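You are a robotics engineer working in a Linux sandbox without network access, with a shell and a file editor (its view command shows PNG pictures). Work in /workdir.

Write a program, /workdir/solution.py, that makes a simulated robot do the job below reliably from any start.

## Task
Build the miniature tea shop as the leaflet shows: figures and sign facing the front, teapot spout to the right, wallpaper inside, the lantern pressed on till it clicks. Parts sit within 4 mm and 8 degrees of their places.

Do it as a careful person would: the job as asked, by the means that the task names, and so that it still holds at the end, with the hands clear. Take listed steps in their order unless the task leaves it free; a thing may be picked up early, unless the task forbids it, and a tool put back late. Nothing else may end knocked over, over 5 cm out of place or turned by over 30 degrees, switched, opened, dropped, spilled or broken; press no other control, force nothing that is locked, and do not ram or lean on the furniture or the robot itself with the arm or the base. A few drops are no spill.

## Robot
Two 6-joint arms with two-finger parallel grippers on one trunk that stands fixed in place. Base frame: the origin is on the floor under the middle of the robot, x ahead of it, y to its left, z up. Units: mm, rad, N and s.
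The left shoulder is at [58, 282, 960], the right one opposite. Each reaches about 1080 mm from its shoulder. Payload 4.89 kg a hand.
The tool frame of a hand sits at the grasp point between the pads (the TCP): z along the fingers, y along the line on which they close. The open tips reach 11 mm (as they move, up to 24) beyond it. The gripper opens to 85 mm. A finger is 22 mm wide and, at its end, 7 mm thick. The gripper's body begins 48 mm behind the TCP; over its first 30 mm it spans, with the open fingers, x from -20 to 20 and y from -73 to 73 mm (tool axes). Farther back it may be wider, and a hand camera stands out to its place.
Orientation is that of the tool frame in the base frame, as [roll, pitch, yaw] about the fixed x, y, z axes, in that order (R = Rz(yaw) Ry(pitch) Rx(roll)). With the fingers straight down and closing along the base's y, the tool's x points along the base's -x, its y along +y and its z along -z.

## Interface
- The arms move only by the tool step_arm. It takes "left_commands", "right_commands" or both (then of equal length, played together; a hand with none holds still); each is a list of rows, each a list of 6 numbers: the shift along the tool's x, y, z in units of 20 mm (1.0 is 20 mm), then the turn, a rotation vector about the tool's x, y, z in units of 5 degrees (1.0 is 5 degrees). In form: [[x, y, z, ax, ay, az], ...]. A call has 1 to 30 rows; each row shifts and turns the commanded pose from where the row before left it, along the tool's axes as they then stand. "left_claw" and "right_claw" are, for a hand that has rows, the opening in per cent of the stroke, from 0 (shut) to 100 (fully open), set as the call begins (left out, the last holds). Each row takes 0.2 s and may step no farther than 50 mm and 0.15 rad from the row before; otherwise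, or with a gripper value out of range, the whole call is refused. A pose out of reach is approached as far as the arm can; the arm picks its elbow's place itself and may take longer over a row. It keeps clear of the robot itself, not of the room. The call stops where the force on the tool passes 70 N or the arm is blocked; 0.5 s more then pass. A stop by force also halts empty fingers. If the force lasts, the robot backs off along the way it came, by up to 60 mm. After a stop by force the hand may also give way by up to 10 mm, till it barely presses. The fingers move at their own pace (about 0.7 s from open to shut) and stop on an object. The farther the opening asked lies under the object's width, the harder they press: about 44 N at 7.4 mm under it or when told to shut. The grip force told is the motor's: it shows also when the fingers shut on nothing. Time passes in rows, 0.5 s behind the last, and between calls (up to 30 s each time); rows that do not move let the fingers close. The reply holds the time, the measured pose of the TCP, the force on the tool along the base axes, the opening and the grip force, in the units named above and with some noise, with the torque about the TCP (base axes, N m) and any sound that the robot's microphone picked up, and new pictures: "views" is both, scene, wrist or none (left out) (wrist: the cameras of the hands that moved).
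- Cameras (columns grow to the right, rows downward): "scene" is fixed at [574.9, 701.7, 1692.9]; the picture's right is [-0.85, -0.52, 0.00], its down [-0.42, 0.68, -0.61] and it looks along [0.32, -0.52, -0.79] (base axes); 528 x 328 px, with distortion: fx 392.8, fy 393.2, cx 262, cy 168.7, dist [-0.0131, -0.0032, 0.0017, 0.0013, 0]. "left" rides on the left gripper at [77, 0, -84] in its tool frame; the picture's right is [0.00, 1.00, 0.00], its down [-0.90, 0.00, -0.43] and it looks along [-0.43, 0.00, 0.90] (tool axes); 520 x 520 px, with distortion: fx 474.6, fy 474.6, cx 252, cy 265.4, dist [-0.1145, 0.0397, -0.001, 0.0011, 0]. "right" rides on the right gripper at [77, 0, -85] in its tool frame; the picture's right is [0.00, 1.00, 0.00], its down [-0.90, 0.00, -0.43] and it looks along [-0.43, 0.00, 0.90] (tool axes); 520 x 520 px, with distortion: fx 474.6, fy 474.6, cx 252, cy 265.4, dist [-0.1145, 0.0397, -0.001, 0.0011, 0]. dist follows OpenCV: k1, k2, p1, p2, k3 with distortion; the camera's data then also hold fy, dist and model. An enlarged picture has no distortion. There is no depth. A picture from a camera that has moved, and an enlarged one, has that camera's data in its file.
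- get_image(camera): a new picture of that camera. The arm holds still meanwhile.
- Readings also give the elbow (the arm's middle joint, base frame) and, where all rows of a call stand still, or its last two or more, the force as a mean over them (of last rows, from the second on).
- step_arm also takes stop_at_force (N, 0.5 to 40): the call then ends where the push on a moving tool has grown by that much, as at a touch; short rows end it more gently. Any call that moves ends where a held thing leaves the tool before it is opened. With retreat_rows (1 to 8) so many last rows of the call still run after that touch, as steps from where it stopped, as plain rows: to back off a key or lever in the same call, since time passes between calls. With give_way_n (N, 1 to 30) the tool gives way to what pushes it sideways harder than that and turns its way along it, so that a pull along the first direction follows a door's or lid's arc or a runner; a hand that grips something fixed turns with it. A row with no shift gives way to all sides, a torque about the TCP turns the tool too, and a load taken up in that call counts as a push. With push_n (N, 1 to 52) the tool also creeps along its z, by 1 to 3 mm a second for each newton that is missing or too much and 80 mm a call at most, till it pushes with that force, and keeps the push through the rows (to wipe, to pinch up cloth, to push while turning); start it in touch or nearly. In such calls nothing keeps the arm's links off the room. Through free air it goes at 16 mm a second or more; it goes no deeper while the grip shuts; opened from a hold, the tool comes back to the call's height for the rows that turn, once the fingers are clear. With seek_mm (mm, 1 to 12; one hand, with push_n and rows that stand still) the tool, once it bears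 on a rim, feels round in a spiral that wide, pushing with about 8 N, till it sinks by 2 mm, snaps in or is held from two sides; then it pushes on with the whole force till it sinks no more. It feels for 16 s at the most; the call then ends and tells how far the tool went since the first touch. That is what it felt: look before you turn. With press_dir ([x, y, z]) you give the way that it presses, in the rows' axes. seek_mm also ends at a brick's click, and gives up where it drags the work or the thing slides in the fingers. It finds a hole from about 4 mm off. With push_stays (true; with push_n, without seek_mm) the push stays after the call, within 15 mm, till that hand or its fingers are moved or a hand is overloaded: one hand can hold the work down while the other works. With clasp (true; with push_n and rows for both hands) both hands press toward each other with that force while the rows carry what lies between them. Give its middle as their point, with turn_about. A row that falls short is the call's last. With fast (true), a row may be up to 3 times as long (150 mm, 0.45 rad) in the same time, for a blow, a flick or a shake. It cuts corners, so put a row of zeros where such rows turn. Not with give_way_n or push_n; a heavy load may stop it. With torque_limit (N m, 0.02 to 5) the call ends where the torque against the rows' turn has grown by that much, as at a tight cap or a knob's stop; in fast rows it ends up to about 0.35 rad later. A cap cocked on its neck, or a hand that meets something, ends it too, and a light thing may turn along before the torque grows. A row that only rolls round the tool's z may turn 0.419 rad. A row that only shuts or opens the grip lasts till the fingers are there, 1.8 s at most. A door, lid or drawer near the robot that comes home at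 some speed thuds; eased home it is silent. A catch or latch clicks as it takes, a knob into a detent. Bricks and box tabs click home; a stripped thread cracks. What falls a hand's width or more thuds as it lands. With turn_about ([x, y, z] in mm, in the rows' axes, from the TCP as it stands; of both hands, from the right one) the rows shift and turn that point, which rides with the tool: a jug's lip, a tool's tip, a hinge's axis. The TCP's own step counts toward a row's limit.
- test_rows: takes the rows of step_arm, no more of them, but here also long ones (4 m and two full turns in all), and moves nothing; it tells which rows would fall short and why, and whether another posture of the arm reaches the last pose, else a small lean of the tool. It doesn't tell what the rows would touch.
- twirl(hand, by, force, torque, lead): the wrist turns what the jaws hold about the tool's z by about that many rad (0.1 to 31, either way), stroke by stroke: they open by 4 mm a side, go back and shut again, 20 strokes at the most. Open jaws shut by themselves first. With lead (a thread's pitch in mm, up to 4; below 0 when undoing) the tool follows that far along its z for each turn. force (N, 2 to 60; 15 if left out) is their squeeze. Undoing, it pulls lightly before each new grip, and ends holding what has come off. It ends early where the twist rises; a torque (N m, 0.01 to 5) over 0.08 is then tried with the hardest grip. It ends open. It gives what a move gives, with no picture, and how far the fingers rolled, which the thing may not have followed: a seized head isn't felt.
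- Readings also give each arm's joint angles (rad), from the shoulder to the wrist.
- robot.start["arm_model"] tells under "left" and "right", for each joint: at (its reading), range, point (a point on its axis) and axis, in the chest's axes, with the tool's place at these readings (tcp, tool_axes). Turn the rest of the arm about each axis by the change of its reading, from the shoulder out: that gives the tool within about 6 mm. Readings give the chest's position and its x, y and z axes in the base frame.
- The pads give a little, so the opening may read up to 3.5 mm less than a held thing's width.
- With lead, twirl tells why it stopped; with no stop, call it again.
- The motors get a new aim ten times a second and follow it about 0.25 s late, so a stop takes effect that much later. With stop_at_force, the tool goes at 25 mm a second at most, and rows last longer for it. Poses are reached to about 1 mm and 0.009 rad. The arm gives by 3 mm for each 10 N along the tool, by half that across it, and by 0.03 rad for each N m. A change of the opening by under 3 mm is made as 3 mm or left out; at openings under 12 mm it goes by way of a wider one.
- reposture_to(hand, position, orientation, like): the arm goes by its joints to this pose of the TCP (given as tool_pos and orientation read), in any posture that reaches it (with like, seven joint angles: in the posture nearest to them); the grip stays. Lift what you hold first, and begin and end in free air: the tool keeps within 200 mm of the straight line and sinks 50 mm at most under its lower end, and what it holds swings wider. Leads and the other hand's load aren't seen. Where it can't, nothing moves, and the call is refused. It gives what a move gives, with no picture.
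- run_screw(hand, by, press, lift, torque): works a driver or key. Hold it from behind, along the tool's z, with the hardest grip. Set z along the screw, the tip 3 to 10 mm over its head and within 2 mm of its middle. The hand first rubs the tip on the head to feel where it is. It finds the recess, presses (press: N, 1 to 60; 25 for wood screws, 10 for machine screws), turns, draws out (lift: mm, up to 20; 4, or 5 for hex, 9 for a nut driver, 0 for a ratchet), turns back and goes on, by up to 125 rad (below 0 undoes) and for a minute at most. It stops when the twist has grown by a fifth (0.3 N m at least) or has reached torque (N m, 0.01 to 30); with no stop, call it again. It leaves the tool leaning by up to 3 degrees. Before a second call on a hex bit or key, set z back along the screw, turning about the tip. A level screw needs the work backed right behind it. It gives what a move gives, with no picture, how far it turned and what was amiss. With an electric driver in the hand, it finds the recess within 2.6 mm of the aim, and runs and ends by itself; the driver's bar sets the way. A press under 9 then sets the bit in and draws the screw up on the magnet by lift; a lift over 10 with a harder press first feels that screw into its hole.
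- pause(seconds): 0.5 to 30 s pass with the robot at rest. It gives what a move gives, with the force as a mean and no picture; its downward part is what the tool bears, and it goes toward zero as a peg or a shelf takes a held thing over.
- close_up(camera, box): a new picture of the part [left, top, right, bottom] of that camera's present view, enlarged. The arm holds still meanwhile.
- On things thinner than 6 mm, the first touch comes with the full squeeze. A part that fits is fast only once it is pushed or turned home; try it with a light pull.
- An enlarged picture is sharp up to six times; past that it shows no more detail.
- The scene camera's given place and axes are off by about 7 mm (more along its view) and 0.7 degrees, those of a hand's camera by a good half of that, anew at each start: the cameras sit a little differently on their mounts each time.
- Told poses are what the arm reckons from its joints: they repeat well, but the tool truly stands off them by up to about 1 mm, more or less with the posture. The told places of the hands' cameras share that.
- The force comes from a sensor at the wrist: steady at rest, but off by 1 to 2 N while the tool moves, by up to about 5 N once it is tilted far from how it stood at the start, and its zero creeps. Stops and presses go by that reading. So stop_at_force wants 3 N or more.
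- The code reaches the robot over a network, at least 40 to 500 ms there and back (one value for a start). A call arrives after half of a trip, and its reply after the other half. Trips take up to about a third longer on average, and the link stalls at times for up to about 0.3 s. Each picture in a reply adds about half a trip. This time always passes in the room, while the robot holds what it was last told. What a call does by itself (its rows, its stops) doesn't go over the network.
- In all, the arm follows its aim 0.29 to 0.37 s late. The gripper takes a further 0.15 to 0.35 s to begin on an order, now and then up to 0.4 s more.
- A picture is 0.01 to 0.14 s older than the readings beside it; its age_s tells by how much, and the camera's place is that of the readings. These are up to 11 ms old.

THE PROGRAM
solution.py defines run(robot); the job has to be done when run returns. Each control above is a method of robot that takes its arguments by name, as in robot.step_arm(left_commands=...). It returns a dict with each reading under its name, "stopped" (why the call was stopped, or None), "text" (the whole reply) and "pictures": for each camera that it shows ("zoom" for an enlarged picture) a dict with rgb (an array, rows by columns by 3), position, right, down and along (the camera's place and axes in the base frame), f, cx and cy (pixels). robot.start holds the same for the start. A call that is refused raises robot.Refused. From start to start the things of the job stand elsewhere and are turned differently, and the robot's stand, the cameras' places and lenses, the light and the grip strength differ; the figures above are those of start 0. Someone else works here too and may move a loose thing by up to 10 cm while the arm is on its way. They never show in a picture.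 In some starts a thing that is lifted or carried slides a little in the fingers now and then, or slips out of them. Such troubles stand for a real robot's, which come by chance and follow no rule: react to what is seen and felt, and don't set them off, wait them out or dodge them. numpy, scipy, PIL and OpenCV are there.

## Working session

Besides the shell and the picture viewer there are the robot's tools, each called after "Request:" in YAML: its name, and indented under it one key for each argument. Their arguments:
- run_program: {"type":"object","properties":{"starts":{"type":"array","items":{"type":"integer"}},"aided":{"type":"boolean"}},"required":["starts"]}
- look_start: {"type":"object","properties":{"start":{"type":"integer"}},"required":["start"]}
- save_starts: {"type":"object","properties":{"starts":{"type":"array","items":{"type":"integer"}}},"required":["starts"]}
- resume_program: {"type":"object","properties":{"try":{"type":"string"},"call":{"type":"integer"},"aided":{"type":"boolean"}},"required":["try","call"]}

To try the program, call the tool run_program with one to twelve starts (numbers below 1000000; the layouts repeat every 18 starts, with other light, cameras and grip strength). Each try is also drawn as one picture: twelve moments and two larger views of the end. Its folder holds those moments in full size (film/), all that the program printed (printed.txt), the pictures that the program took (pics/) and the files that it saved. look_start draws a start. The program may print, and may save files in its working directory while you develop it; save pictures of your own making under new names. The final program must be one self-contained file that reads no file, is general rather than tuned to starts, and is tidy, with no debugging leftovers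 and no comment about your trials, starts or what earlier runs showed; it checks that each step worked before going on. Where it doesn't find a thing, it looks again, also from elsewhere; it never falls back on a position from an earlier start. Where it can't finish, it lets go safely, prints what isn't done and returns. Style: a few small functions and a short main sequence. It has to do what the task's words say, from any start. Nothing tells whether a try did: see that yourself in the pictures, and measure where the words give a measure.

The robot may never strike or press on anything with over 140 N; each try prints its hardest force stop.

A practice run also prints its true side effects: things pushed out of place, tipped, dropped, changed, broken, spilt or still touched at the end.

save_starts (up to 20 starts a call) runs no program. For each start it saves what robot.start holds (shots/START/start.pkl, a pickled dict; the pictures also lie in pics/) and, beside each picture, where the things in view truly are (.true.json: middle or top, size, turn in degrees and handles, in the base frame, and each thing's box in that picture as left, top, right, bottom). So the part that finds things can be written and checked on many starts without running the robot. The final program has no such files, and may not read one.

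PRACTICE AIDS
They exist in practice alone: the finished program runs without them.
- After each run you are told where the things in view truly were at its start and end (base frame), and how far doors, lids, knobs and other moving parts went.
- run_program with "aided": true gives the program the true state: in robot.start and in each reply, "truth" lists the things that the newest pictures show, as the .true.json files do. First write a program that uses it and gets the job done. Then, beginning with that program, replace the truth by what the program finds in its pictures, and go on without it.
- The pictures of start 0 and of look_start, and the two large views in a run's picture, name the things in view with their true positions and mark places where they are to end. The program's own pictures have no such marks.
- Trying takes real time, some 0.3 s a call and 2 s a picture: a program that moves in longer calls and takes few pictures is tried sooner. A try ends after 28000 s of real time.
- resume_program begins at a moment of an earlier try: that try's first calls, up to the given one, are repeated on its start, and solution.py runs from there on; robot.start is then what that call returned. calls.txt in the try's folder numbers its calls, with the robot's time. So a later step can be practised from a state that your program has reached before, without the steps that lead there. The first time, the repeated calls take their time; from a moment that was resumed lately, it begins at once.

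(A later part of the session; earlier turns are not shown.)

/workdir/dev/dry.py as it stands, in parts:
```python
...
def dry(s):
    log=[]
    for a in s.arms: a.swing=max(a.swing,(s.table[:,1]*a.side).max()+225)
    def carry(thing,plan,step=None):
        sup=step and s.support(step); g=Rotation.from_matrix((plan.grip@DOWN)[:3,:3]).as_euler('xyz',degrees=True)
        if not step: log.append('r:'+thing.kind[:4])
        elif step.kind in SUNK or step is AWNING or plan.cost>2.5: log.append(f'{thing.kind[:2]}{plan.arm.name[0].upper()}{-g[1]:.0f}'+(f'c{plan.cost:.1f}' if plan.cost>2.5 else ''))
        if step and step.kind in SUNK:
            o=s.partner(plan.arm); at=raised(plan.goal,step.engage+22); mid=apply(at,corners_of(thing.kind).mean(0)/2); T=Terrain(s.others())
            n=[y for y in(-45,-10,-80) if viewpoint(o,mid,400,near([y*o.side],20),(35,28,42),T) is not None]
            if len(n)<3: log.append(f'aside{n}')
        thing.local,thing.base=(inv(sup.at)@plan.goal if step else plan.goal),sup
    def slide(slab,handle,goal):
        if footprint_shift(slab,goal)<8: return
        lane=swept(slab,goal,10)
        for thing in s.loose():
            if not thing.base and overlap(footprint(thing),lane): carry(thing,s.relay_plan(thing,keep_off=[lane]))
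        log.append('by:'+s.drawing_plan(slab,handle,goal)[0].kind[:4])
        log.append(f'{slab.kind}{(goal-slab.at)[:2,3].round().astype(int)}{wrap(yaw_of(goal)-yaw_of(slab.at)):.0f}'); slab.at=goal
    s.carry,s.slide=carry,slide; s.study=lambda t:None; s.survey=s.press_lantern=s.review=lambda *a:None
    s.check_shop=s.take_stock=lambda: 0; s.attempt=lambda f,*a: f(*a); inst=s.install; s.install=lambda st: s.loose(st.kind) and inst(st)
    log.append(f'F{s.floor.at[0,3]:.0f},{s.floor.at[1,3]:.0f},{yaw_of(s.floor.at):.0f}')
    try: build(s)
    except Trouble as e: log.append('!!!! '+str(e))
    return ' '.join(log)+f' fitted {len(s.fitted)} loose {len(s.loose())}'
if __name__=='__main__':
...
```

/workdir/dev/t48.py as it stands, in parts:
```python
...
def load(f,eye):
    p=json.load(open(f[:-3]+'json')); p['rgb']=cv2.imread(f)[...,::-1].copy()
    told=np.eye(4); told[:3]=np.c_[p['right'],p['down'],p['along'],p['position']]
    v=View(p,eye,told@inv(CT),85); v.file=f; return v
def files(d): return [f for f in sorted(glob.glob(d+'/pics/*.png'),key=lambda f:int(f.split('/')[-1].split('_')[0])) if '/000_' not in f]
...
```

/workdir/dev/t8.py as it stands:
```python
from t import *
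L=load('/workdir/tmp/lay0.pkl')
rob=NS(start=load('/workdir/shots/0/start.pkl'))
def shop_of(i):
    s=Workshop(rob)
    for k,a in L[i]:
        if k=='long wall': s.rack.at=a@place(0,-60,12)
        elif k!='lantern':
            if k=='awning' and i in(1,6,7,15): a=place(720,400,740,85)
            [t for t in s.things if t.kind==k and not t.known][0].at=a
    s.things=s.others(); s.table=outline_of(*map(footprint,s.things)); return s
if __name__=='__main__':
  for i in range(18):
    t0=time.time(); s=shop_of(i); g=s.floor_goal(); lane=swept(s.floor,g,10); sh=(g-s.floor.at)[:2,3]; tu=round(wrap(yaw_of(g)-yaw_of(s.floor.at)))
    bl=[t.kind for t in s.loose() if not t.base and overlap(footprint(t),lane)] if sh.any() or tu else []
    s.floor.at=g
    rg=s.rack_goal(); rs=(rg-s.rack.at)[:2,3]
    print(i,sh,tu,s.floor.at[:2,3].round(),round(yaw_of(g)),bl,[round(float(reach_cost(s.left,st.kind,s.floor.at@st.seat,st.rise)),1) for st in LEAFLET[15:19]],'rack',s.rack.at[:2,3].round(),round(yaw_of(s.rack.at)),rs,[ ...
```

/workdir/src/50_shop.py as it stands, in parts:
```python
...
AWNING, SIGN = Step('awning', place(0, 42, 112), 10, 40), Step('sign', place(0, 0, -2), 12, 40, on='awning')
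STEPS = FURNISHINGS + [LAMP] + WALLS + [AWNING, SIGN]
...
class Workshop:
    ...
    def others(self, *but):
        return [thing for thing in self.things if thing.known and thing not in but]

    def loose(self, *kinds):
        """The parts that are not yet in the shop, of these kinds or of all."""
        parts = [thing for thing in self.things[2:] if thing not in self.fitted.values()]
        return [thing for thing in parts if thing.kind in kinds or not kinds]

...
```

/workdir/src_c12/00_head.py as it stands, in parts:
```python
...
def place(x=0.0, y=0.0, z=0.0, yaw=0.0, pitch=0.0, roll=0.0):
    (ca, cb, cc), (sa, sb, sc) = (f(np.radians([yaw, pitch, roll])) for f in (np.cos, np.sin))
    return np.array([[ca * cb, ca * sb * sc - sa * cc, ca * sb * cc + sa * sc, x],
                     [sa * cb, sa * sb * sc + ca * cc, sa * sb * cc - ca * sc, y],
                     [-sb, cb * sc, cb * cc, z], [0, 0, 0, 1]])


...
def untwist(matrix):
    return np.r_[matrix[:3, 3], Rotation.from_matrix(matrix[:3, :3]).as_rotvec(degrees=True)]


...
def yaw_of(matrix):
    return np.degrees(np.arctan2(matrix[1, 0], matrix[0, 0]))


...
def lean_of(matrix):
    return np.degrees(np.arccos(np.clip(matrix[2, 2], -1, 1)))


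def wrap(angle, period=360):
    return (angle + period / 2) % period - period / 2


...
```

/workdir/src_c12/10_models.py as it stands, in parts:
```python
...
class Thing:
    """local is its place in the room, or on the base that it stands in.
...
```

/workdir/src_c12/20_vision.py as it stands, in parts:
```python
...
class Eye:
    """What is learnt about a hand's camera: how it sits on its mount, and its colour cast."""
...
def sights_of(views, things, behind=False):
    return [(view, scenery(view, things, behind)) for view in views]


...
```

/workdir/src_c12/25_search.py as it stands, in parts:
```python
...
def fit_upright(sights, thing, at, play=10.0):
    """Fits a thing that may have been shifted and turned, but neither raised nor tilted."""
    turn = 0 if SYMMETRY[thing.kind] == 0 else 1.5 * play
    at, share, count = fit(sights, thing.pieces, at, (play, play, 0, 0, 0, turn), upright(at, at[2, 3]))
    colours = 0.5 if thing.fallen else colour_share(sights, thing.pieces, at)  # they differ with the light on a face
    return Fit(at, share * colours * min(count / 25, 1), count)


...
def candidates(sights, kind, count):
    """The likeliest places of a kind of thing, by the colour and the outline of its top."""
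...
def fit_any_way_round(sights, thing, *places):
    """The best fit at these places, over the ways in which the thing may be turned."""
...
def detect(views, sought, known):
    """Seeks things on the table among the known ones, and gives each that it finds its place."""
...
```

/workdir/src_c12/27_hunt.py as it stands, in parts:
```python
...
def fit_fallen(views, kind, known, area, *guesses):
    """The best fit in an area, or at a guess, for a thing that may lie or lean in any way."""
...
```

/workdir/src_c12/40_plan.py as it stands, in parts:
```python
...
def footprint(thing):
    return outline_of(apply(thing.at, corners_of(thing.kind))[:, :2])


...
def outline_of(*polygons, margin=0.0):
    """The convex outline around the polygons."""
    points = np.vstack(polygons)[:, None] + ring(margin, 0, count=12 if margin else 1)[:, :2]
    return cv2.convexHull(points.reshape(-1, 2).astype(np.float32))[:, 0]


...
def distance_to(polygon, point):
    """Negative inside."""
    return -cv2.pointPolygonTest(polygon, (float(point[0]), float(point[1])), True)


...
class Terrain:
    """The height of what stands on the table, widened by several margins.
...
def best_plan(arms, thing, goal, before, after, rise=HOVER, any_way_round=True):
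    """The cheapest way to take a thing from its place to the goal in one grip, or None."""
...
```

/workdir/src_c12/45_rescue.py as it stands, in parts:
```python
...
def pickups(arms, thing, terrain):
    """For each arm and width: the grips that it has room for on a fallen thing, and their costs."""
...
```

```bash
cd /workdir/dev; python - <<'E'
s=open('dry.py').read()
s=s.replace("""        thing.local,thing.base=(inv""","""        if step is AWNING and abs(wrap(yaw_of(plan.goal)-yaw_of(s.floor.at)))>90: log.append('AWNING-TURNED')
        thing.local,thing.base=(inv""")
s=s.replace("""    return ' '.join(log)+""","""    if SIGN in s.fitted: log.append(f'sign{wrap(yaw_of(s.fitted[SIGN].at)-yaw_of(s.floor.at)):.0f}')
    return ' '.join(log)+""")
open('dry.py','w').write(s)
E
(timeout 560 python dry.py 18 50 > /tmp/d1 2>&1 &); timeout 560 python dry.py 50 82 > /tmp/d2 2>&1; cat /tmp/d1 /tmp/d2 | wc -l; cat /tmp/d1 /tmp/d2 | grep -o "sign[-0-9]* fitted\|!!!!.*\|AWNING-TURNED" | sort | uniq -c; grep -h AWNING-T /tmp/d1 /tmp/d2 | sed 's/.*AWNING/AWNING/'
```

```text
43
      1 AWNING-TURNED
     43 sign0 fitted
AWNING-TURNED siL0 sign0 fitted 19 loose 0 29s
```

Request:
run_program:
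  starts: [247,264,265,266,267,268,269,270,271,272,273,274]

```text
start 247: the program ran to its end; ended at 1783 s after 684 calls; force stops 0; side effects: none; picture: runs/044_start247/film.png
truly, at the start (base frame, mm): miniature shop floor middle [857.0, 111.0, 755.0], turned -85.0 degrees; miniature dresser middle [980.0, -302.0, 776.0], turned 123.0 degrees; miniature counter middle [937.0, -82.0, 760.0], turned -176.0 degrees; miniature tea urn middle [805.0, -209.0, 767.0], turned -108.0 degrees; miniature teapot middle [864.0, -141.0, 753.0], turned -94.0 degrees; miniature cake middle [842.0, -433.0, 749.0], turned 69.0 degrees; miniature table middle [1005.0, -162.0, 758.0], turned -85.0 degrees; miniature stool middle [670.0, 49.0, 753.0], turned 25.0 degrees; miniature stool middle [870.0, -350.0, 753.0], turned 172.0 degrees; miniature plant pot middle [730.0, -103.0, 760.0], turned -115.0 degrees; miniature bush middle [715.0, -327.0, 762.0], turned -65.0 degrees; miniature lamp post middle [933.0, -219.0, 777.0], turned 1.0 degrees; small cat figure middle [720.0, -172.0, 769.0], turned -73.0 degrees; small frog figure middle [670.0, -113.0, 768.0], turned -171.0 degrees; small rabbit figure middle [685.0, -254.0, 775.0], turned -170.0 degrees; long miniature wall middle [909.0, 456.0, 813.0], turned -74.0 degrees
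truly, at the end (base frame, mm): miniature shop floor middle [787.0, 83.0, 755.0], turned -86.0 degrees; miniature dresser middle [836.0, 165.0, 798.0], turned -85.0 degrees; miniature counter middle [793.0, 83.0, 782.0], turned -86.0 degrees; miniature teapot middle [790.0, 121.0, 806.0], turned -86.0 degrees; miniature cake middle [795.0, 46.0, 802.0], turned -16.0 degrees; miniature table middle [722.0, 140.0, 780.0], turned -15.0 degrees; miniature stool middle [726.0, 94.0, 775.0], turned -61.0 degrees; miniature stool middle [719.0, 186.0, 775.0], turned 83.0 degrees; miniature plant pot middle [727.0, 26.0, 782.0], turned 160.0 degrees; miniature bush middle [727.0, 26.0, 815.0], turned -151.0 degrees; miniature lamp post middle [732.0, -33.0, 799.0], turned 155.0 degrees; small cat figure middle [839.0, 86.0, 791.0], turned -86.0 degrees; small frog figure middle [719.0, 186.0, 808.0], turned -86.0 degrees; small rabbit figure middle [726.0, 95.0, 815.0], turned -86.0 degrees; long miniature wall middle [869.0, 88.0, 811.0], turned -86.0 degrees; short miniature wall middle [820.0, 211.0, 816.0], turned 4.0 degrees

start 264: the program ran to its end; ended at 1976 s after 753 calls; force stops 0; side effects: none; picture: runs/044_start264/film.png
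truly, at the start (base frame, mm): miniature shop floor middle [903.0, 55.0, 755.0], turned -175.0 degrees; miniature dresser middle [738.0, -434.0, 776.0], turned 26.0 degrees; miniature counter middle [973.0, -154.0, 760.0], turned -99.0 degrees; miniature tea urn middle [647.0, 38.0, 767.0], turned -13.0 degrees; miniature teapot middle [959.0, -251.0, 753.0], turned 140.0 degrees; miniature cake middle [893.0, -293.0, 749.0], turned -73.0 degrees; miniature table middle [807.0, -187.0, 758.0], turned 28.0 degrees; miniature stool middle [701.0, 39.0, 753.0], turned 74.0 degrees; miniature stool middle [810.0, -420.0, 753.0], turned 68.0 degrees; miniature plant pot middle [818.0, -88.0, 760.0], turned -93.0 degrees; miniature bush middle [911.0, -106.0, 762.0], turned -111.0 degrees; miniature lamp post middle [797.0, -355.0, 777.0], turned -83.0 degrees; small cat figure middle [669.0, -144.0, 769.0], turned -89.0 degrees; small frog figure middle [681.0, -200.0, 768.0], turned -90.0 degrees; small rabbit figure middle [650.0, -291.0, 775.0], turned -79.0 degrees; long miniature wall middle [948.0, 400.0, 813.0], turned -99.0 degrees
truly, at the end (base frame, mm): miniature shop floor middle [787.0, 68.0, 755.0], turned -175.0 degrees; miniature dresser middle [869.0, 20.0, 798.0], turned -175.0 degrees; miniature counter middle [787.0, 62.0, 782.0], turned -175.0 degrees; miniature tea urn middle [711.0, 7.0, 789.0], turned 172.0 degrees; miniature teapot middle [824.0, 65.0, 806.0], turned -175.0 degrees; miniature cake middle [750.0, 59.0, 802.0], turned 111.0 degrees; miniature table middle [844.0, 132.0, 780.0], turned -108.0 degrees; miniature stool middle [798.0, 129.0, 775.0], turned -101.0 degrees; miniature stool middle [890.0, 137.0, 775.0], turned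 -68.0 degrees; miniature plant pot middle [729.0, 128.0, 782.0], turned 92.0 degrees; miniature bush middle [730.0, 128.0, 815.0], turned -62.0 degrees; miniature lamp post middle [670.0, 123.0, 799.0], turned 103.0 degrees; small cat figure middle [791.0, 16.0, 791.0], turned -175.0 degrees; small frog figure middle [889.0, 137.0, 808.0], turned -177.0 degrees; small rabbit figure middle [798.0, 129.0, 815.0], turned -176.0 degrees; long miniature wall middle [794.0, -14.0, 811.0], turned -175.0 degrees

start 265: the program ran to its end; ended at 1904 s after 735 calls; force stops 0; side effects: none; picture: runs/044_start265/film.png
truly, at the start (base frame, mm): miniature shop floor middle [857.0, 111.0, 755.0], turned -85.0 degrees; miniature dresser middle [980.0, -302.0, 776.0], turned 123.0 degrees; miniature counter middle [937.0, -82.0, 760.0], turned -176.0 degrees; miniature tea urn middle [805.0, -209.0, 767.0], turned -108.0 degrees; miniature teapot middle [864.0, -141.0, 753.0], turned -94.0 degrees; miniature cake middle [842.0, -433.0, 749.0], turned 69.0 degrees; miniature table middle [1005.0, -162.0, 758.0], turned -85.0 degrees; miniature stool middle [670.0, 49.0, 753.0], turned 25.0 degrees; miniature stool middle [870.0, -350.0, 753.0], turned 172.0 degrees; miniature plant pot middle [730.0, -103.0, 760.0], turned -115.0 degrees; miniature bush middle [715.0, -327.0, 762.0], turned -65.0 degrees; miniature lamp post middle [933.0, -219.0, 777.0], turned 1.0 degrees; small cat figure middle [720.0, -172.0, 769.0], turned -73.0 degrees; small frog figure middle [670.0, -113.0, 768.0], turned -171.0 degrees; small rabbit figure middle [685.0, -254.0, 775.0], turned -170.0 degrees; long miniature wall middle [909.0, 456.0, 813.0],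 turned -74.0 degrees
truly, at the end (base frame, mm): miniature shop floor middle [787.0, 84.0, 755.0], turned -86.0 degrees; miniature counter middle [793.0, 84.0, 782.0], turned -86.0 degrees; miniature teapot middle [790.0, 122.0, 806.0], turned -86.0 degrees; miniature cake middle [795.0, 46.0, 802.0], turned -16.0 degrees; miniature table middle [722.0, 141.0, 780.0], turned -15.0 degrees; miniature stool middle [726.0, 95.0, 775.0], turned -60.0 degrees; miniature stool middle [718.0, 187.0, 775.0], turned 87.0 degrees; miniature plant pot middle [727.0, 26.0, 782.0], turned 160.0 degrees; miniature bush middle [727.0, 26.0, 815.0], turned -151.0 degrees; miniature lamp post middle [731.0, -33.0, 799.0], turned 156.0 degrees; small frog figure middle [718.0, 188.0, 808.0], turned -86.0 degrees; small rabbit figure middle [726.0, 96.0, 815.0], turned -87.0 degrees; long miniature wall middle [869.0, 90.0, 811.0], turned -86.0 degrees; short miniature wall middle [819.0, 212.0, 816.0], turned 4.0 degrees; short miniature wall middle [838.0, -39.0, 816.0], turned -176.0 degrees; striped awning middle [828.0, 87.0, 879.0], turned -86.0 degrees
Mishap: something is in the way to the awning.

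start 266: the program ran to its end; ended at 3043 s after 1043 calls; force stops 0; side effects: none; picture: runs/044_start266/film.png
truly, at the start (base frame, mm): miniature shop floor middle [818.0, 94.0, 755.0], turned 96.0 degrees; miniature dresser middle [933.0, -306.0, 776.0], turned 46.0 degrees; miniature counter middle [992.0, -185.0, 760.0], turned -167.0 degrees; miniature tea urn middle [965.0, -90.0, 767.0], turned 106.0 degrees; miniature teapot middle [835.0, -213.0, 753.0], turned -113.0 degrees; miniature cake middle [833.0, -377.0, 749.0], turned 146.0 degrees; miniature table middle [1010.0, -310.0, 758.0], turned -117.0 degrees; miniature stool middle [649.0, 76.0, 753.0], turned -119.0 degrees; miniature stool middle [941.0, -367.0, 753.0], turned -3.0 degrees; miniature plant pot middle [805.0, -114.0, 760.0], turned -99.0 degrees; miniature bush middle [730.0, -311.0, 762.0], turned -152.0 degrees; miniature lamp post middle [762.0, -384.0, 777.0], turned -10.0 degrees; small cat figure middle [669.0, -85.0, 769.0], turned -73.0 degrees; small frog figure middle [687.0, -192.0, 768.0], turned -71.0 degrees; small rabbit figure middle [761.0, -184.0, 775.0], turned -117.0 degrees; long miniature wall middle [994.0, 439.0, 813.0], turned -83.0 degrees
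truly, at the end (base frame, mm): miniature shop floor middle [773.0, 66.0, 755.0], turned 97.0 degrees; miniature dresser middle [728.0, -19.0, 798.0], turned 98.0 degrees; miniature counter middle [767.0, 65.0, 782.0], turned 97.0 degrees; miniature tea urn middle [708.0, 139.0, 789.0], turned 16.0 degrees; miniature teapot middle [772.0, 27.0, 806.0], turned 96.0 degrees; miniature cake middle [763.0, 103.0, 802.0], turned -118.0 degrees; miniature table middle [840.0, 12.0, 780.0], turned -144.0 degrees; miniature stool middle [835.0, 58.0, 775.0], turned -21.0 degrees; miniature stool middle [847.0, -34.0, 775.0], turned 96.0 degrees; miniature plant pot middle [830.0, 126.0, 782.0], turned -93.0 degrees; miniature bush middle [830.0, 126.0, 815.0], turned 62.0 degrees; miniature lamp post middle [823.0, 185.0, 799.0], turned -147.0 degrees; small cat figure middle [734.0, 37.0, 790.0], turned 90.0 degrees; small frog figure middle [847.0, -34.0, 808.0], turned 97.0 degrees; small rabbit figure middle [835.0, 58.0, 815.0], turned 96.0 degrees; long miniature wall middle [692.0, 55.0, 811.0], turned 97.0 degrees
Mishap: the rabbit is not where it was.
Mishap: the left hand was stopped on its way (stopped in row 17 (left hand): the held thing left the tool; the commanded pose is now the measured one).
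Mishap: out of place: cat.
Mishap: there is no way to get at the cat.
Mishap: there is no way to get at the cat.
Mishap: there is no way to get at the cat.
Mishap: there is no way to get at the cat.
Mishap: there is no way to get at the cat.
Mishap: there is no way to get at the cat.
Stopped: there is no way to get at the cat. Not fitted: cat, awning, sign.

start 267: the program ran to its end; ended at 2048 s after 748 calls; force stops 0; side effects: none; picture: runs/044_start267/film.png
truly, at the start (base frame, mm): miniature shop floor middle [876.0, 155.0, 755.0], turned -89.0 degrees; miniature dresser middle [1000.0, -32.0, 776.0], turned -148.0 degrees; miniature counter middle [983.0, -134.0, 760.0], turned 1.0 degrees; miniature tea urn middle [1067.0, 250.0, 767.0], turned 123.0 degrees; miniature teapot middle [837.0, -153.0, 753.0], turned -102.0 degrees; miniature cake middle [983.0, -226.0, 749.0], turned -135.0 degrees; miniature table middle [805.0, -282.0, 758.0], turned -125.0 degrees; miniature stool middle [1038.0, -242.0, 753.0], turned -55.0 degrees; miniature stool middle [672.0, 100.0, 753.0], turned 92.0 degrees; miniature plant pot middle [848.0, -68.0, 760.0], turned -83.0 degrees; miniature bush middle [775.0, -91.0, 762.0], turned 67.0 degrees; miniature lamp post middle [874.0, -283.0, 777.0], turned 4.0 degrees; small cat figure middle [697.0, 17.0, 769.0], turned -91.0 degrees; small frog figure middle [664.0, -45.0, 768.0], turned -65.0 degrees; small rabbit figure middle [674.0, -233.0, 775.0], turned -86.0 degrees; long miniature wall middle [933.0, 522.0, 813.0], turned -78.0 degrees
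truly, at the end (base frame, mm): miniature shop floor middle [802.0, 124.0, 755.0], turned -78.0 degrees; miniature counter middle [808.0, 125.0, 782.0], turned 101.0 degrees; miniature tea urn middle [872.0, 57.0, 789.0], turned -2.0 degrees; miniature teapot middle [801.0, 163.0, 806.0], turned -78.0 degrees; miniature cake middle [816.0, 88.0, 802.0], turned -178.0 degrees; miniature table middle [731.0, 173.0, 780.0], turned 157.0 degrees; miniature stool middle [722.0, 218.0, 775.0], turned 28.0 degrees; miniature stool middle [741.0, 128.0, 775.0], turned 13.0 degrees; miniature plant pot middle [750.0, 60.0, 782.0], turned -162.0 degrees; miniature bush middle [750.0, 61.0, 815.0], turned -11.0 degrees; miniature lamp post middle [762.0, 1.0, 799.0], turned -75.0 degrees; small cat figure middle [853.0, 134.0, 791.0], turned -78.0 degrees; small frog figure middle [721.0, 217.0, 808.0], turned -79.0 degrees; small rabbit figure middle [741.0, 128.0, 815.0], turned -79.0 degrees; long miniature wall middle [883.0, 140.0, 811.0], turned -78.0 degrees; short miniature wall middle [818.0, 256.0, 816.0], turned 12.0 degrees

start 268: the program ran to its end; ended at 2236 s after 801 calls; force stops 0; side effects: none; picture: runs/044_start268/film.png
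truly, at the start (base frame, mm): miniature shop floor middle [858.0, 55.0, 755.0], turned -29.0 degrees; miniature dresser middle [765.0, -415.0, 776.0], turned -15.0 degrees; miniature counter middle [983.0, -269.0, 760.0], turned -89.0 degrees; miniature tea urn middle [633.0, -47.0, 767.0], turned -43.0 degrees; miniature teapot middle [912.0, -226.0, 753.0], turned 64.0 degrees; miniature cake middle [981.0, -387.0, 749.0], turned 69.0 degrees; miniature table middle [995.0, -143.0, 758.0], turned 18.0 degrees; miniature stool middle [896.0, -403.0, 753.0], turned -135.0 degrees; miniature stool middle [786.0, -328.0, 753.0], turned -78.0 degrees; miniature plant pot middle [841.0, -154.0, 760.0], turned -116.0 degrees; miniature bush middle [867.0, -486.0, 762.0], turned 17.0 degrees; miniature lamp post middle [845.0, -315.0, 777.0], turned 59.0 degrees; small cat figure middle [744.0, -223.0, 769.0], turned -62.0 degrees; small frog figure middle [681.0, -141.0, 768.0], turned 111.0 degrees; small rabbit figure middle [688.0, -292.0, 775.0], turned -79.0 degrees; long miniature wall middle [959.0, 371.0, 813.0], turned -87.0 degrees
truly, at the end (base frame, mm): miniature shop floor middle [770.0, 100.0, 755.0], turned -1.0 degrees; miniature dresser middle [693.0, 155.0, 798.0], turned 0.0 degrees; miniature counter middle [770.0, 105.0, 782.0], turned -1.0 degrees; miniature tea urn middle [851.0, 153.0, 789.0], turned -44.0 degrees; miniature teapot middle [732.0, 106.0, 806.0], turned 0.0 degrees; miniature cake middle [808.0, 105.0, 802.0], turned 128.0 degrees; miniature table middle [707.0, 40.0, 780.0], turned 172.0 degrees; miniature stool middle [661.0, 41.0, 775.0], turned -137.0 degrees; miniature stool middle [754.0, 40.0, 775.0], turned -74.0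 degrees; miniature plant pot middle [822.0, 35.0, 782.0], turned -116.0 degrees; miniature bush middle [822.0, 35.0, 815.0], turned 146.0 degrees; miniature lamp post middle [881.0, 34.0, 799.0], turned -87.0 degrees; small cat figure middle [771.0, 152.0, 791.0], turned 1.0 degrees; small frog figure middle [661.0, 41.0, 808.0], turned -3.0 degrees; small rabbit figure middle [754.0, 39.0, 815.0], turned -2.0 degrees; long miniature wall middle [771.0, 181.0, 811.0], turned -1.0 degrees
Mishap: the fingers did not close on the cake.

start 269: the program ran to its end; ended at 1834 s after 743 calls; force stops 0; side effects: none; picture: runs/044_start269/film.png
truly, at the start (base frame, mm): miniature shop floor middle [827.0, 21.0, 755.0], turned -12.0 degrees; miniature dresser middle [910.0, -367.0, 776.0], turned 105.0 degrees; miniature counter middle [950.0, -209.0, 760.0], turned -85.0 degrees; miniature tea urn middle [633.0, -65.0, 767.0], turned -125.0 degrees; miniature teapot middle [754.0, -167.0, 753.0], turned -103.0 degrees; miniature cake middle [1033.0, -251.0, 749.0], turned -153.0 degrees; miniature table middle [1037.0, -94.0, 758.0], turned 117.0 degrees; miniature stool middle [646.0, -369.0, 753.0], turned 169.0 degrees; miniature stool middle [798.0, -306.0, 753.0], turned -78.0 degrees; miniature plant pot middle [833.0, -176.0, 760.0], turned -108.0 degrees; miniature bush middle [630.0, 64.0, 762.0], turned 107.0 degrees; miniature lamp post middle [701.0, -449.0, 777.0], turned -35.0 degrees; small cat figure middle [794.0, -253.0, 769.0], turned -69.0 degrees; small frog figure middle [695.0, -214.0, 768.0], turned -77.0 degrees; small rabbit figure middle [656.0, -294.0, 775.0], turned 172.0 degrees; long miniature wall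 middle [980.0, 357.0, 813.0], turned -112.0 degrees
truly, at the end (base frame, mm): miniature shop floor middle [759.0, 66.0, 755.0], turned 1.0 degrees; miniature dresser middle [681.0, 119.0, 798.0], turned 1.0 degrees; miniature counter middle [759.0, 72.0, 782.0], turned 1.0 degrees; miniature tea urn middle [838.0, 122.0, 789.0], turned -124.0 degrees; miniature teapot middle [721.0, 71.0, 806.0], turned 1.0 degrees; miniature cake middle [797.0, 72.0, 802.0], turned 138.0 degrees; miniature table middle [699.0, 5.0, 780.0], turned -12.0 degrees; miniature stool middle [653.0, 4.0, 775.0], turned 170.0 degrees; miniature bush middle [813.0, 3.0, 815.0], turned 107.0 degrees; miniature lamp post middle [873.0, 4.0, 799.0], turned 131.0 degrees; small cat figure middle [758.0, 118.0, 791.0], turned 2.0 degrees; small frog figure middle [653.0, 4.0, 808.0], turned 0.0 degrees; small rabbit figure middle [745.0, 6.0, 815.0], turned 1.0 degrees; long miniature wall middle [757.0, 148.0, 811.0], turned 1.0 degrees; short miniature wall middle [632.0, 105.0, 816.0], turned 91.0 degrees; short miniature wall middle [885.0, 110.0, 816.0], turned -89.0 degrees

start 270: the program ran to its end; ended at 2080 s after 607 calls; force stops 0; side effects: none; picture: runs/044_start270/film.png
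truly, at the start (base frame, mm): miniature shop floor middle [908.0, 104.0, 755.0], turned -88.0 degrees; miniature dresser middle [1075.0, -378.0, 776.0], turned -174.0 degrees; miniature counter middle [1048.0, -241.0, 760.0], turned 111.0 degrees; miniature tea urn middle [807.0, -168.0, 767.0], turned 126.0 degrees; miniature teapot middle [817.0, -86.0, 753.0], turned -88.0 degrees; miniature cake middle [880.0, -304.0, 749.0], turned 0.0 degrees; miniature table middle [961.0, -322.0, 758.0], turned 159.0 degrees; miniature stool middle [697.0, 80.0, 753.0], turned 8.0 degrees; miniature stool middle [749.0, -43.0, 753.0], turned 151.0 degrees; miniature plant pot middle [760.0, -108.0, 760.0], turned -93.0 degrees; miniature bush middle [970.0, -137.0, 762.0], turned -139.0 degrees; miniature lamp post middle [780.0, -332.0, 777.0], turned -126.0 degrees; small cat figure middle [692.0, -22.0, 769.0], turned -93.0 degrees; small frog figure middle [722.0, -167.0, 768.0], turned 19.0 degrees; small rabbit figure middle [676.0, -278.0, 775.0], turned -70.0 degrees; long miniature wall middle [1005.0, 434.0, 813.0], turned -103.0 degrees
truly, at the end (base frame, mm): miniature shop floor middle [758.0, 147.0, 755.0], turned -88.0 degrees; miniature dresser middle [810.0, 227.0, 798.0], turned -87.0 degrees; miniature counter middle [764.0, 147.0, 782.0], turned -88.0 degrees; miniature tea urn middle [816.0, 69.0, 789.0], turned 38.0 degrees; miniature teapot middle [766.0, -168.0, 753.0], turned -86.0 degrees; miniature cake middle [765.0, 109.0, 802.0], turned -89.0 degrees; miniature table middle [961.0, -322.0, 758.0], turned 159.0 degrees; miniature stool middle [765.0, 357.0, 753.0], turned 8.0 degrees; miniature stool middle [749.0, -43.0, 753.0], turned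 151.0 degrees; miniature plant pot middle [760.0, -108.0, 760.0], turned -93.0 degrees; miniature bush middle [970.0, -137.0, 762.0], turned -139.0 degrees; miniature lamp post middle [780.0, -332.0, 777.0], turned -126.0 degrees; small cat figure middle [810.0, 149.0, 791.0], turned -87.0 degrees; small frog figure middle [722.0, -167.0, 768.0], turned 19.0 degrees; small rabbit figure middle [676.0, -278.0, 775.0], turned -70.0 degrees; long miniature wall middle [1005.0, 434.0, 813.0], turned -103.0 degrees
Mishap: the way for the floor is not as planned.
Mishap: the teapot is not where it was.
Mishap: there is no way to move the teapot.
Mishap: there is no way to move the teapot.
Mishap: there is no way to move the teapot.
Mishap: there is no way to move the teapot.
Mishap: there is no way to move the teapot.
Mishap: there is no way to move the teapot.
Mishap: there is no way to move the teapot.
Stopped: there is no way to move the teapot. Not fitted: teapot, stool, table, stool, frog, rabbit, plant pot, lamp post, bush, lantern, awning, long wall, short wall, short wall, sign.

start 271: the program ran to its end; ended at 1940 s after 762 calls; force stops 0; side effects: none; picture: runs/044_start271/film.png
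truly, at the start (base frame, mm): miniature shop floor middle [864.0, -40.0, 755.0], turned -87.0 degrees; miniature dresser middle [978.0, -270.0, 776.0], turned -6.0 degrees; miniature counter middle [789.0, -408.0, 760.0], turned 88.0 degrees; miniature tea urn middle [669.0, -155.0, 767.0], turned 8.0 degrees; miniature teapot middle [830.0, -254.0, 753.0], turned -104.0 degrees; miniature cake middle [730.0, -289.0, 749.0], turned -94.0 degrees; miniature table middle [985.0, -381.0, 758.0], turned 101.0 degrees; miniature stool middle [903.0, -330.0, 753.0], turned -38.0 degrees; miniature stool middle [883.0, -530.0, 753.0], turned -144.0 degrees; miniature plant pot middle [765.0, -228.0, 760.0], turned 98.0 degrees; miniature bush middle [717.0, 52.0, 762.0], turned 6.0 degrees; miniature lamp post middle [914.0, -221.0, 777.0], turned 27.0 degrees; small cat figure middle [664.0, -228.0, 769.0], turned -72.0 degrees; small frog figure middle [668.0, -296.0, 768.0], turned -100.0 degrees; small rabbit figure middle [673.0, -411.0, 775.0], turned -68.0 degrees; long miniature wall middle [1029.0, 269.0, 813.0], turned -86.0 degrees
truly, at the end (base frame, mm): miniature shop floor middle [754.0, -40.0, 755.0], turned -87.0 degrees; miniature dresser middle [804.0, 41.0, 798.0], turned -87.0 degrees; miniature counter middle [759.0, -40.0, 782.0], turned -87.0 degrees; miniature tea urn middle [812.0, -117.0, 789.0], turned -79.0 degrees; miniature teapot middle [757.0, -2.0, 806.0], turned -87.0 degrees; miniature cake middle [761.0, -78.0, 802.0], turned 179.0 degrees; miniature table middle [690.0, 18.0, 780.0], turned -131.0 degrees; miniature stool middle [692.0, -28.0, 775.0], turned -125.0 degrees; miniature stool middle [688.0, 64.0, 775.0], turned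 129.0 degrees; miniature plant pot middle [692.0, -96.0, 782.0], turned 12.0 degrees; miniature bush middle [692.0, -96.0, 815.0], turned -81.0 degrees; miniature lamp post middle [696.0, -156.0, 799.0], turned -65.0 degrees; small cat figure middle [805.0, -38.0, 791.0], turned -85.0 degrees; small frog figure middle [688.0, 64.0, 808.0], turned -87.0 degrees; small rabbit figure middle [693.0, -28.0, 815.0], turned -88.0 degrees; long miniature wall middle [835.0, -36.0, 811.0], turned -87.0 degrees

start 272: the program ran to its end; ended at 1844 s after 740 calls; force stops 0; side effects: none; picture: runs/044_start272/film.png
truly, at the start (base frame, mm): miniature shop floor middle [820.0, 47.0, 755.0], turned -30.0 degrees; miniature dresser middle [664.0, -407.0, 776.0], turned 6.0 degrees; miniature counter middle [995.0, -298.0, 760.0], turned 78.0 degrees; miniature tea urn middle [903.0, -366.0, 767.0], turned 113.0 degrees; miniature teapot middle [926.0, -166.0, 753.0], turned -65.0 degrees; miniature cake middle [827.0, -453.0, 749.0], turned -62.0 degrees; miniature table middle [857.0, -157.0, 758.0], turned -60.0 degrees; miniature stool middle [818.0, -312.0, 753.0], turned -89.0 degrees; miniature stool middle [836.0, -239.0, 753.0], turned -71.0 degrees; miniature plant pot middle [756.0, -203.0, 760.0], turned -114.0 degrees; miniature bush middle [919.0, -296.0, 762.0], turned 67.0 degrees; miniature lamp post middle [758.0, -421.0, 777.0], turned 115.0 degrees; small cat figure middle [658.0, -149.0, 769.0], turned 58.0 degrees; small frog figure middle [674.0, -264.0, 768.0], turned -92.0 degrees; small rabbit figure middle [676.0, -345.0, 775.0], turned -133.0 degrees; long miniature wall middle [984.0, 417.0, 813.0], turned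 -80.0 degrees
truly, at the end (base frame, mm): miniature shop floor middle [791.0, 92.0, 755.0], turned -2.0 degrees; miniature dresser middle [715.0, 150.0, 798.0], turned -2.0 degrees; miniature counter middle [791.0, 98.0, 782.0], turned -2.0 degrees; miniature tea urn middle [872.0, 144.0, 789.0], turned -98.0 degrees; miniature teapot middle [753.0, 99.0, 806.0], turned -2.0 degrees; miniature cake middle [828.0, 97.0, 802.0], turned 121.0 degrees; miniature table middle [726.0, 34.0, 780.0], turned -62.0 degrees; miniature stool middle [680.0, 37.0, 775.0], turned -73.0 degrees; miniature plant pot middle [840.0, 26.0, 782.0], turned 25.0 degrees; miniature bush middle [840.0, 27.0, 815.0], turned 134.0 degrees; miniature lamp post middle [900.0, 24.0, 799.0], turned -69.0 degrees; small cat figure middle [793.0, 144.0, 791.0], turned -3.0 degrees; small frog figure middle [681.0, 37.0, 808.0], turned -3.0 degrees; small rabbit figure middle [772.0, 34.0, 815.0], turned -3.0 degrees; long miniature wall middle [794.0, 174.0, 811.0], turned -2.0 degrees; short miniature wall middle [666.0, 138.0, 816.0], turned 88.0 degrees

start 273: the program ran to its end; ended at 2134 s after 825 calls; force stops 0; side effects: none; picture: runs/044_start273/film.png
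truly, at the start (base frame, mm): miniature shop floor middle [897.0, 149.0, 755.0], turned -91.0 degrees; miniature dresser middle [1085.0, -312.0, 776.0], turned -65.0 degrees; miniature counter middle [808.0, -151.0, 760.0], turned -119.0 degrees; miniature tea urn middle [700.0, 90.0, 767.0], turned -45.0 degrees; miniature teapot middle [875.0, -49.0, 753.0], turned -79.0 degrees; miniature cake middle [968.0, -187.0, 749.0], turned 153.0 degrees; miniature table middle [965.0, -77.0, 758.0], turned 126.0 degrees; miniature stool middle [671.0, 155.0, 753.0], turned 160.0 degrees; miniature stool middle [760.0, 114.0, 753.0], turned -140.0 degrees; miniature plant pot middle [821.0, -37.0, 760.0], turned -5.0 degrees; miniature bush middle [678.0, 29.0, 762.0], turned -93.0 degrees; miniature lamp post middle [936.0, -327.0, 777.0], turned -9.0 degrees; small cat figure middle [671.0, -47.0, 769.0], turned -55.0 degrees; small frog figure middle [674.0, -148.0, 768.0], turned -88.0 degrees; small rabbit figure middle [759.0, -309.0, 775.0], turned -119.0 degrees; long miniature wall middle [986.0, 473.0, 813.0], turned -92.0 degrees
truly, at the end (base frame, mm): miniature shop floor middle [828.0, 134.0, 755.0], turned -91.0 degrees; miniature counter middle [835.0, 133.0, 782.0], turned -91.0 degrees; miniature teapot middle [835.0, 171.0, 806.0], turned -91.0 degrees; miniature cake middle [834.0, 95.0, 802.0], turned 172.0 degrees; miniature table middle [769.0, 196.0, 780.0], turned 91.0 degrees; miniature stool middle [770.0, 242.0, 775.0], turned 69.0 degrees; miniature stool middle [768.0, 150.0, 775.0], turned 129.0 degrees; miniature plant pot middle [763.0, 83.0, 782.0], turned -151.0 degrees; miniature bush middle [763.0, 83.0, 815.0], turned 176.0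 degrees; miniature lamp post middle [763.0, 23.0, 799.0], turned -100.0 degrees; small frog figure middle [770.0, 242.0, 808.0], turned -92.0 degrees; small rabbit figure middle [768.0, 150.0, 815.0], turned -91.0 degrees; long miniature wall middle [910.0, 132.0, 811.0], turned -91.0 degrees; short miniature wall middle [873.0, 259.0, 816.0], turned -1.0 degrees; short miniature wall middle [868.0, 7.0, 816.0], turned 179.0 degrees; striped awning middle [871.0, 132.0, 879.0], turned -91.0 degrees
Mishap: the way for the floor is not as planned.

start 274: the program ran to its end; ended at 2010 s after 805 calls; force stops 0; side effects: none; picture: runs/044_start274/film.png
truly, at the start (base frame, mm): miniature shop floor middle [890.0, 60.0, 755.0], turned -87.0 degrees; miniature dresser middle [796.0, -271.0, 776.0], turned -94.0 degrees; miniature counter middle [1044.0, -175.0, 760.0], turned -98.0 degrees; miniature tea urn middle [725.0, 49.0, 767.0], turned 76.0 degrees; miniature teapot middle [869.0, -145.0, 753.0], turned -8.0 degrees; miniature cake middle [1034.0, 42.0, 749.0], turned -46.0 degrees; miniature table middle [739.0, -20.0, 758.0], turned 124.0 degrees; miniature stool middle [937.0, -154.0, 753.0], turned 16.0 degrees; miniature stool middle [784.0, -386.0, 753.0], turned -39.0 degrees; miniature plant pot middle [750.0, -94.0, 760.0], turned -86.0 degrees; miniature bush middle [659.0, -184.0, 762.0], turned -44.0 degrees; miniature lamp post middle [987.0, -342.0, 777.0], turned -163.0 degrees; small cat figure middle [651.0, -88.0, 769.0], turned 3.0 degrees; small frog figure middle [805.0, -172.0, 768.0], turned 4.0 degrees; small rabbit figure middle [694.0, -287.0, 775.0], turned -113.0 degrees; long miniature wall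 middle [979.0, 402.0, 813.0], turned -101.0 degrees
truly, at the end (base frame, mm): miniature shop floor middle [722.0, 119.0, 755.0], turned -86.0 degrees; miniature dresser middle [771.0, 200.0, 798.0], turned -86.0 degrees; miniature counter middle [728.0, 120.0, 782.0], turned 95.0 degrees; miniature tea urn middle [782.0, 43.0, 789.0], turned -10.0 degrees; miniature teapot middle [724.0, 158.0, 806.0], turned -88.0 degrees; miniature cake middle [730.0, 82.0, 802.0], turned 78.0 degrees; miniature table middle [658.0, 177.0, 780.0], turned 39.0 degrees; miniature stool middle [661.0, 132.0, 775.0], turned 153.0 degrees; miniature stool middle [655.0, 223.0, 775.0], turned -124.0 degrees; miniature plant pot middle [662.0, 63.0, 782.0], turned -172.0 degrees; miniature bush middle [661.0, 63.0, 815.0], turned -130.0 degrees; miniature lamp post middle [666.0, 3.0, 799.0], turned -83.0 degrees; small cat figure middle [774.0, 122.0, 791.0], turned -86.0 degrees; small frog figure middle [655.0, 224.0, 808.0], turned -87.0 degrees; small rabbit figure middle [661.0, 132.0, 815.0], turned -87.0 degrees; long miniature wall middle [804.0, 124.0, 811.0], turned -86.0 degrees
```

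```bash
cd /workdir
python - <<'E'
import cv2,numpy as np,glob,json
def fs(s): return sorted(glob.glob(f'runs/044_start{s}/pics/*.png'),key=lambda f:int(f.split('/')[-1].split('_')[0]))[3:]
sel=[]
for s in (266,270):
    f=fs(s); p0=np.array(json.load(open(f[0][:-3]+'json'))['position'])
    ix=[i for i,g in enumerate(f) if np.linalg.norm(json.load(open(g[:-3]+'json'))['position']-p0)<8]
    print(s,[(i,f[i].split('/')[-1]) for i in ix],len(f))
    if s==266: sel+=[f[ix[3]+4],f[ix[3]+11]]+f[-4:]
    else: sel+=[f[-3],f[-5]]
ims=[]
for f in sel:
    im=cv2.resize(cv2.imread(f),(380,380),interpolation=cv2.INTER_AREA); cv2.putText(im,f[14:17]+' '+f.split('/')[-1],(3,14),0,.5,(0,255,255),1); ims.append(im)
cv2.imwrite('tmp/a.png',np.vstack([np.hstack(ims[i:i+4]) for i in range(0,len(ims),4)]))
E
```

```text
266 [(0, '004_right.png'), (96, '417_right.png'), (138, '607_right.png'), (181, '788_right.png'), (214, '894_right.png'), (228, '930_right.png'), (242, '966_right.png'), (256, '1002_right.png'), (270, '1039_right.png'), (284, '1075_right.png')] 298
270 [(0, '005_right.png'), (39, '172_right.png'), (45, '191_right.png'), (99, '432_right.png'), (112, '466_right.png'), (125, '499_right.png'), (138, '533_right.png'), (151, '566_right.png'), (164, '601_right.png'), (177, '634_right.png')] 190
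```

View /workdir/tmp/a.png

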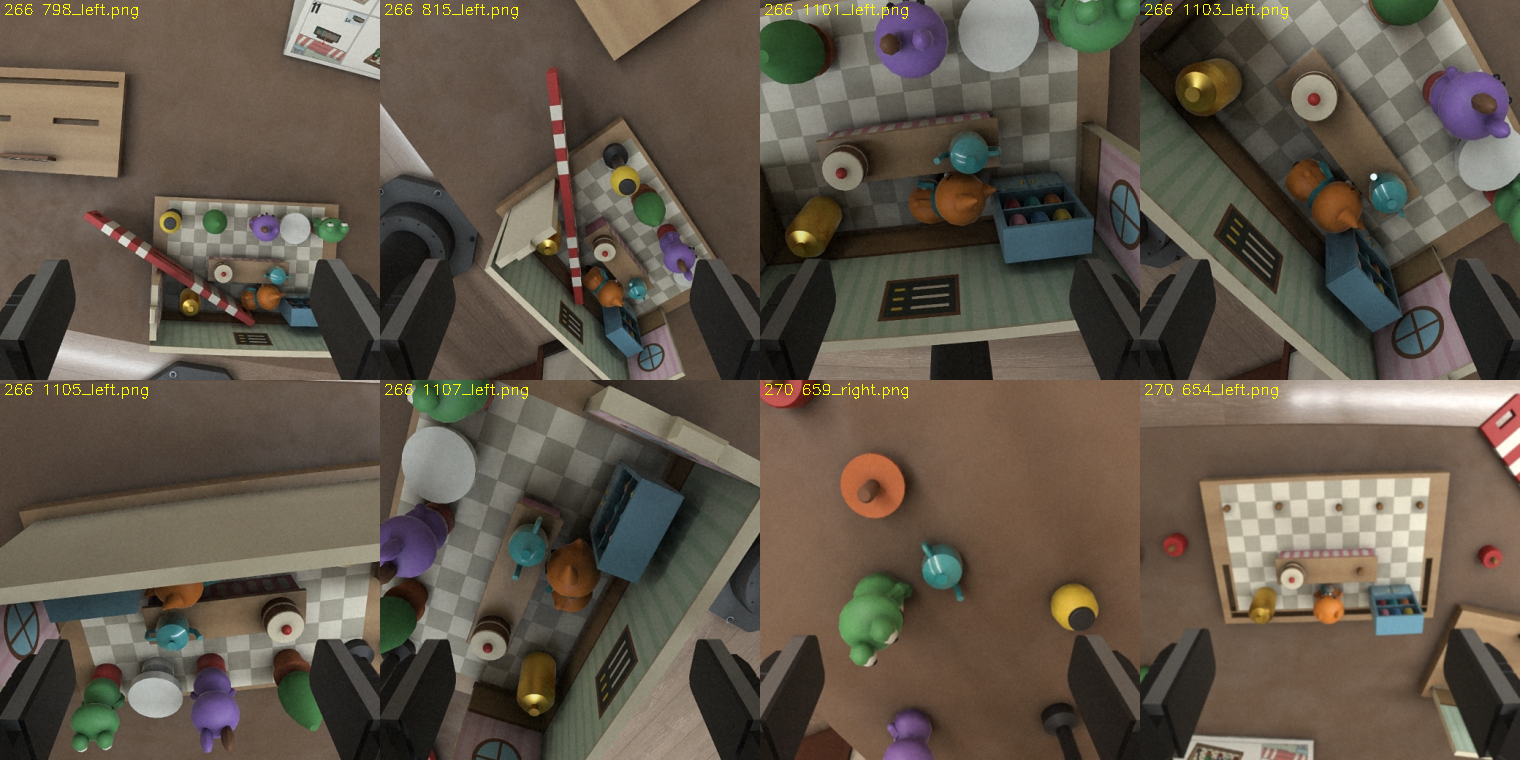

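```bash
cd /workdir/dev; (python t48.py 044_start266 > /tmp/o1 2>&1; cat /tmp/o1) ; cat > t50.py <<'E'
# the state of 044_start266 at its end -> tmp/s266.pkl
from t48 import *
c=pickle.load(open('/workdir/tmp/face/044_start266.pkl','rb')); eye=Eye(); eye.mount,eye.cast=c['eyes']['left']
fs=files('/workdir/runs/044_start266'); vs=[load(f,eye) for f in fs[-11:]]
fl=Thing('floor',place(773,66,762,97)); parts=[Thing(x.kind,x.seat,fl) for x in STEPS[:-2] if x.kind not in('cat','lantern','lamp post')]
fl.at=fit_upright(sights_of(vs,parts),fl,fl.at,3).at
rack=Thing('rack',dict(c['things'])['rack']); aw=Thing('awning'); r=Eye(); r.mount,r.cast=c['eyes']['right']
detect(vs[:3]+[load(f,r) for f in fs[-14:-11]],[aw],[fl,rack]+parts); print('awning',aw.at[:3,3],yaw_of(aw.at))
f=fit_fallen(vs[3:],'cat',[fl]+parts,np.add.outer((734,37),(-60,60)),fl.at@STEPS[1].seat); print(f.merit,Thing('cat',f.at).middle,lean_of(f.at))
pickle.dump(dict(floor=fl.at,rack=rack.at,awning=aw.at,cat=f.at,table=outline_of(*[footprint(Thing(k,a)) for k,a in c['things']]),eyes=c['eyes']),open('/workdir/tmp/s266.pkl','wb'))
E
python t50.py; cat > t51.py <<'E'
from t48 import *
import time
from itertools import combinations
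class R: start=pickle.load(open('/workdir/shots/247/start.pkl','rb'))
def shop266(robot=R):
    c=pickle.load(open('/workdir/tmp/s266.pkl','rb')); s=Workshop(robot); s.floor.at,s.rack.at,s.table=c['floor'],c['rack'],c['table']
    s.fitted={x:Thing(x.kind,x.seat,s.floor) for x in STEPS[:-2] if x.kind not in('cat','lantern','lamp post')}
    s.things[2:]=[*s.fitted.values(),Thing('cat',c['cat']),Thing('awning',c['awning']),Thing('sign',place(0,-60,-12),s.rack)]
    for a in s.arms: a.swing=max(a.swing,(s.table[:,1]*a.side).max()+225); a.eye.mount,a.eye.cast=c['eyes'][a.name]
    return s
if __name__=='__main__':
    s=shop266(); cat=s.loose('cat')[0]
    around=sorted(s.fitted.values(),key=lambda t:distance_to(footprint(t),cat.middle))[:7]
    for g in [()]+list(combinations(around,1))+list(combinations(around[:5],2)):
        t0=time.time(); o=pickups(s.arms,cat,Terrain(s.others(cat,*g)))
        print([t.kind for t in g],[(len(c),round(float(c.min(initial=99)),1)) for *_,c in o],round(time.time()-t0,1))
    for at in (s.floor.at,place(787,84,762,-86),place(787,68,762,-175),place(770,100,762,0)):
        s.floor.at=at; cat.local,cat.base=STEPS[1].seat,s.floor; out=[]
        for t in [cat,*s.fitted.values()]:
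            T=Terrain(s.others(t)); p=best_plan(s.arms,t,t.at,T,T); out.append(t.kind[:4]+(f'{p.cost:.0f}' if p else '--'))
        print(round(yaw_of(at)),*out)
E
python t51.py
```

```text
044_start266 ['1136/262', '329/37', '469/50', '67/31'] end 3 1 0/0Traceback (most recent call last):
  File "/workdir/dev/t50.py", line 8, in <module>
    detect(vs[:3]+[load(f,r) for f in fs[-14:-11]],[aw],[fl,rack]+parts); print('awning',aw.at[:3,3],yaw_of(aw.at))
                                                                                         ~~~~~^^^^^^
TypeError: 'NoneType' object is not subscriptable
Traceback (most recent call last):
  File "/workdir/dev/t51.py", line 12, in <module>
    s=shop266(); cat=s.loose('cat')[0]
  File "/workdir/dev/t51.py", line 6, in shop266
    c=pickle.load(open('/workdir/tmp/s266.pkl','rb')); s=Workshop(robot); s.floor.at,s.rack.at,s.table=c['floor'],c['rack'],c['table']
                  ~~~~^^^^^^^^^^^^^^^^^^^^^^^^^^^^^^
FileNotFoundError: [Errno 2] No such file or directory: '/workdir/tmp/s266.pkl'
```

```bash
cd /workdir; python - <<'E'
import cv2,numpy as np,glob,json
f=sorted(glob.glob('runs/044_start266/pics/*.png'),key=lambda f:int(f.split('/')[-1].split('_')[0]))[-14:-8]
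cv2.imwrite('tmp/a.png',np.hstack([cv2.resize(cv2.imread(g),(240,240),interpolation=cv2.INTER_AREA) for g in f])); print([g.split('/')[-1] for g in f])
E
```

```text
['1075_right.png', '1077_right.png', '1080_right.png', '1083_left.png', '1085_left.png', '1088_left.png']
```

View /workdir/tmp/a.png

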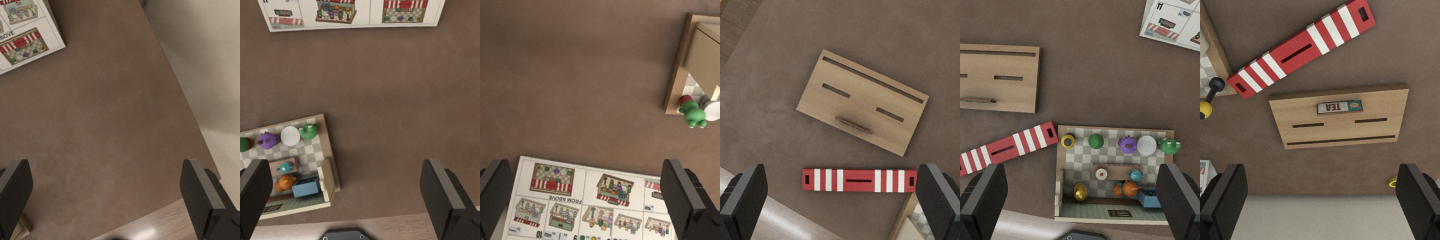

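```bash
cd /workdir/dev; cat > /tmp/q.py <<'E'
from t48 import *
c=pickle.load(open('/workdir/tmp/face/044_start266.pkl','rb')); eye=Eye(); eye.mount,eye.cast=c['eyes']['left']
fs=files('/workdir/runs/044_start266'); vs=[load(f,eye) for f in fs[-11:-8]]
print([(k,a[:2,3].round(),round(yaw_of(a))) for k,a in c['things'] if k in('rack','awning')], eye.cast, untwist(eye.mount))
si=sights_of(vs,[])
for k in ('awning','rack'):
  for at in candidates(si,k,2):
    f=fit_any_way_round(si,Thing(k),at); print(k,at[:2,3],yaw_of(at),f.at[:2,3],yaw_of(f.at),f.merit,f.count)
E
PYTHONPATH=. python /tmp/q.py
```

```text
Traceback (most recent call last):
  File "/tmp/q.py", line 1, in <module>
    from t48 import *
  File "/workdir/dev/t48.py", line 3, in <module>
    exec(''.join(open(f).read() for f in sorted(glob.glob('/workdir/src/*.py'))))
    ~~~~^^^^^^^^^^^^^^^^^^^^^^^^^^^^^^^^^^^^^^^^^^^^^^^^^^^^^^^^^^^^^^^^^^^^^^^^^
  File "<string>", line 12, in <module>
ModuleNotFoundError: No module named 'cv2'
```

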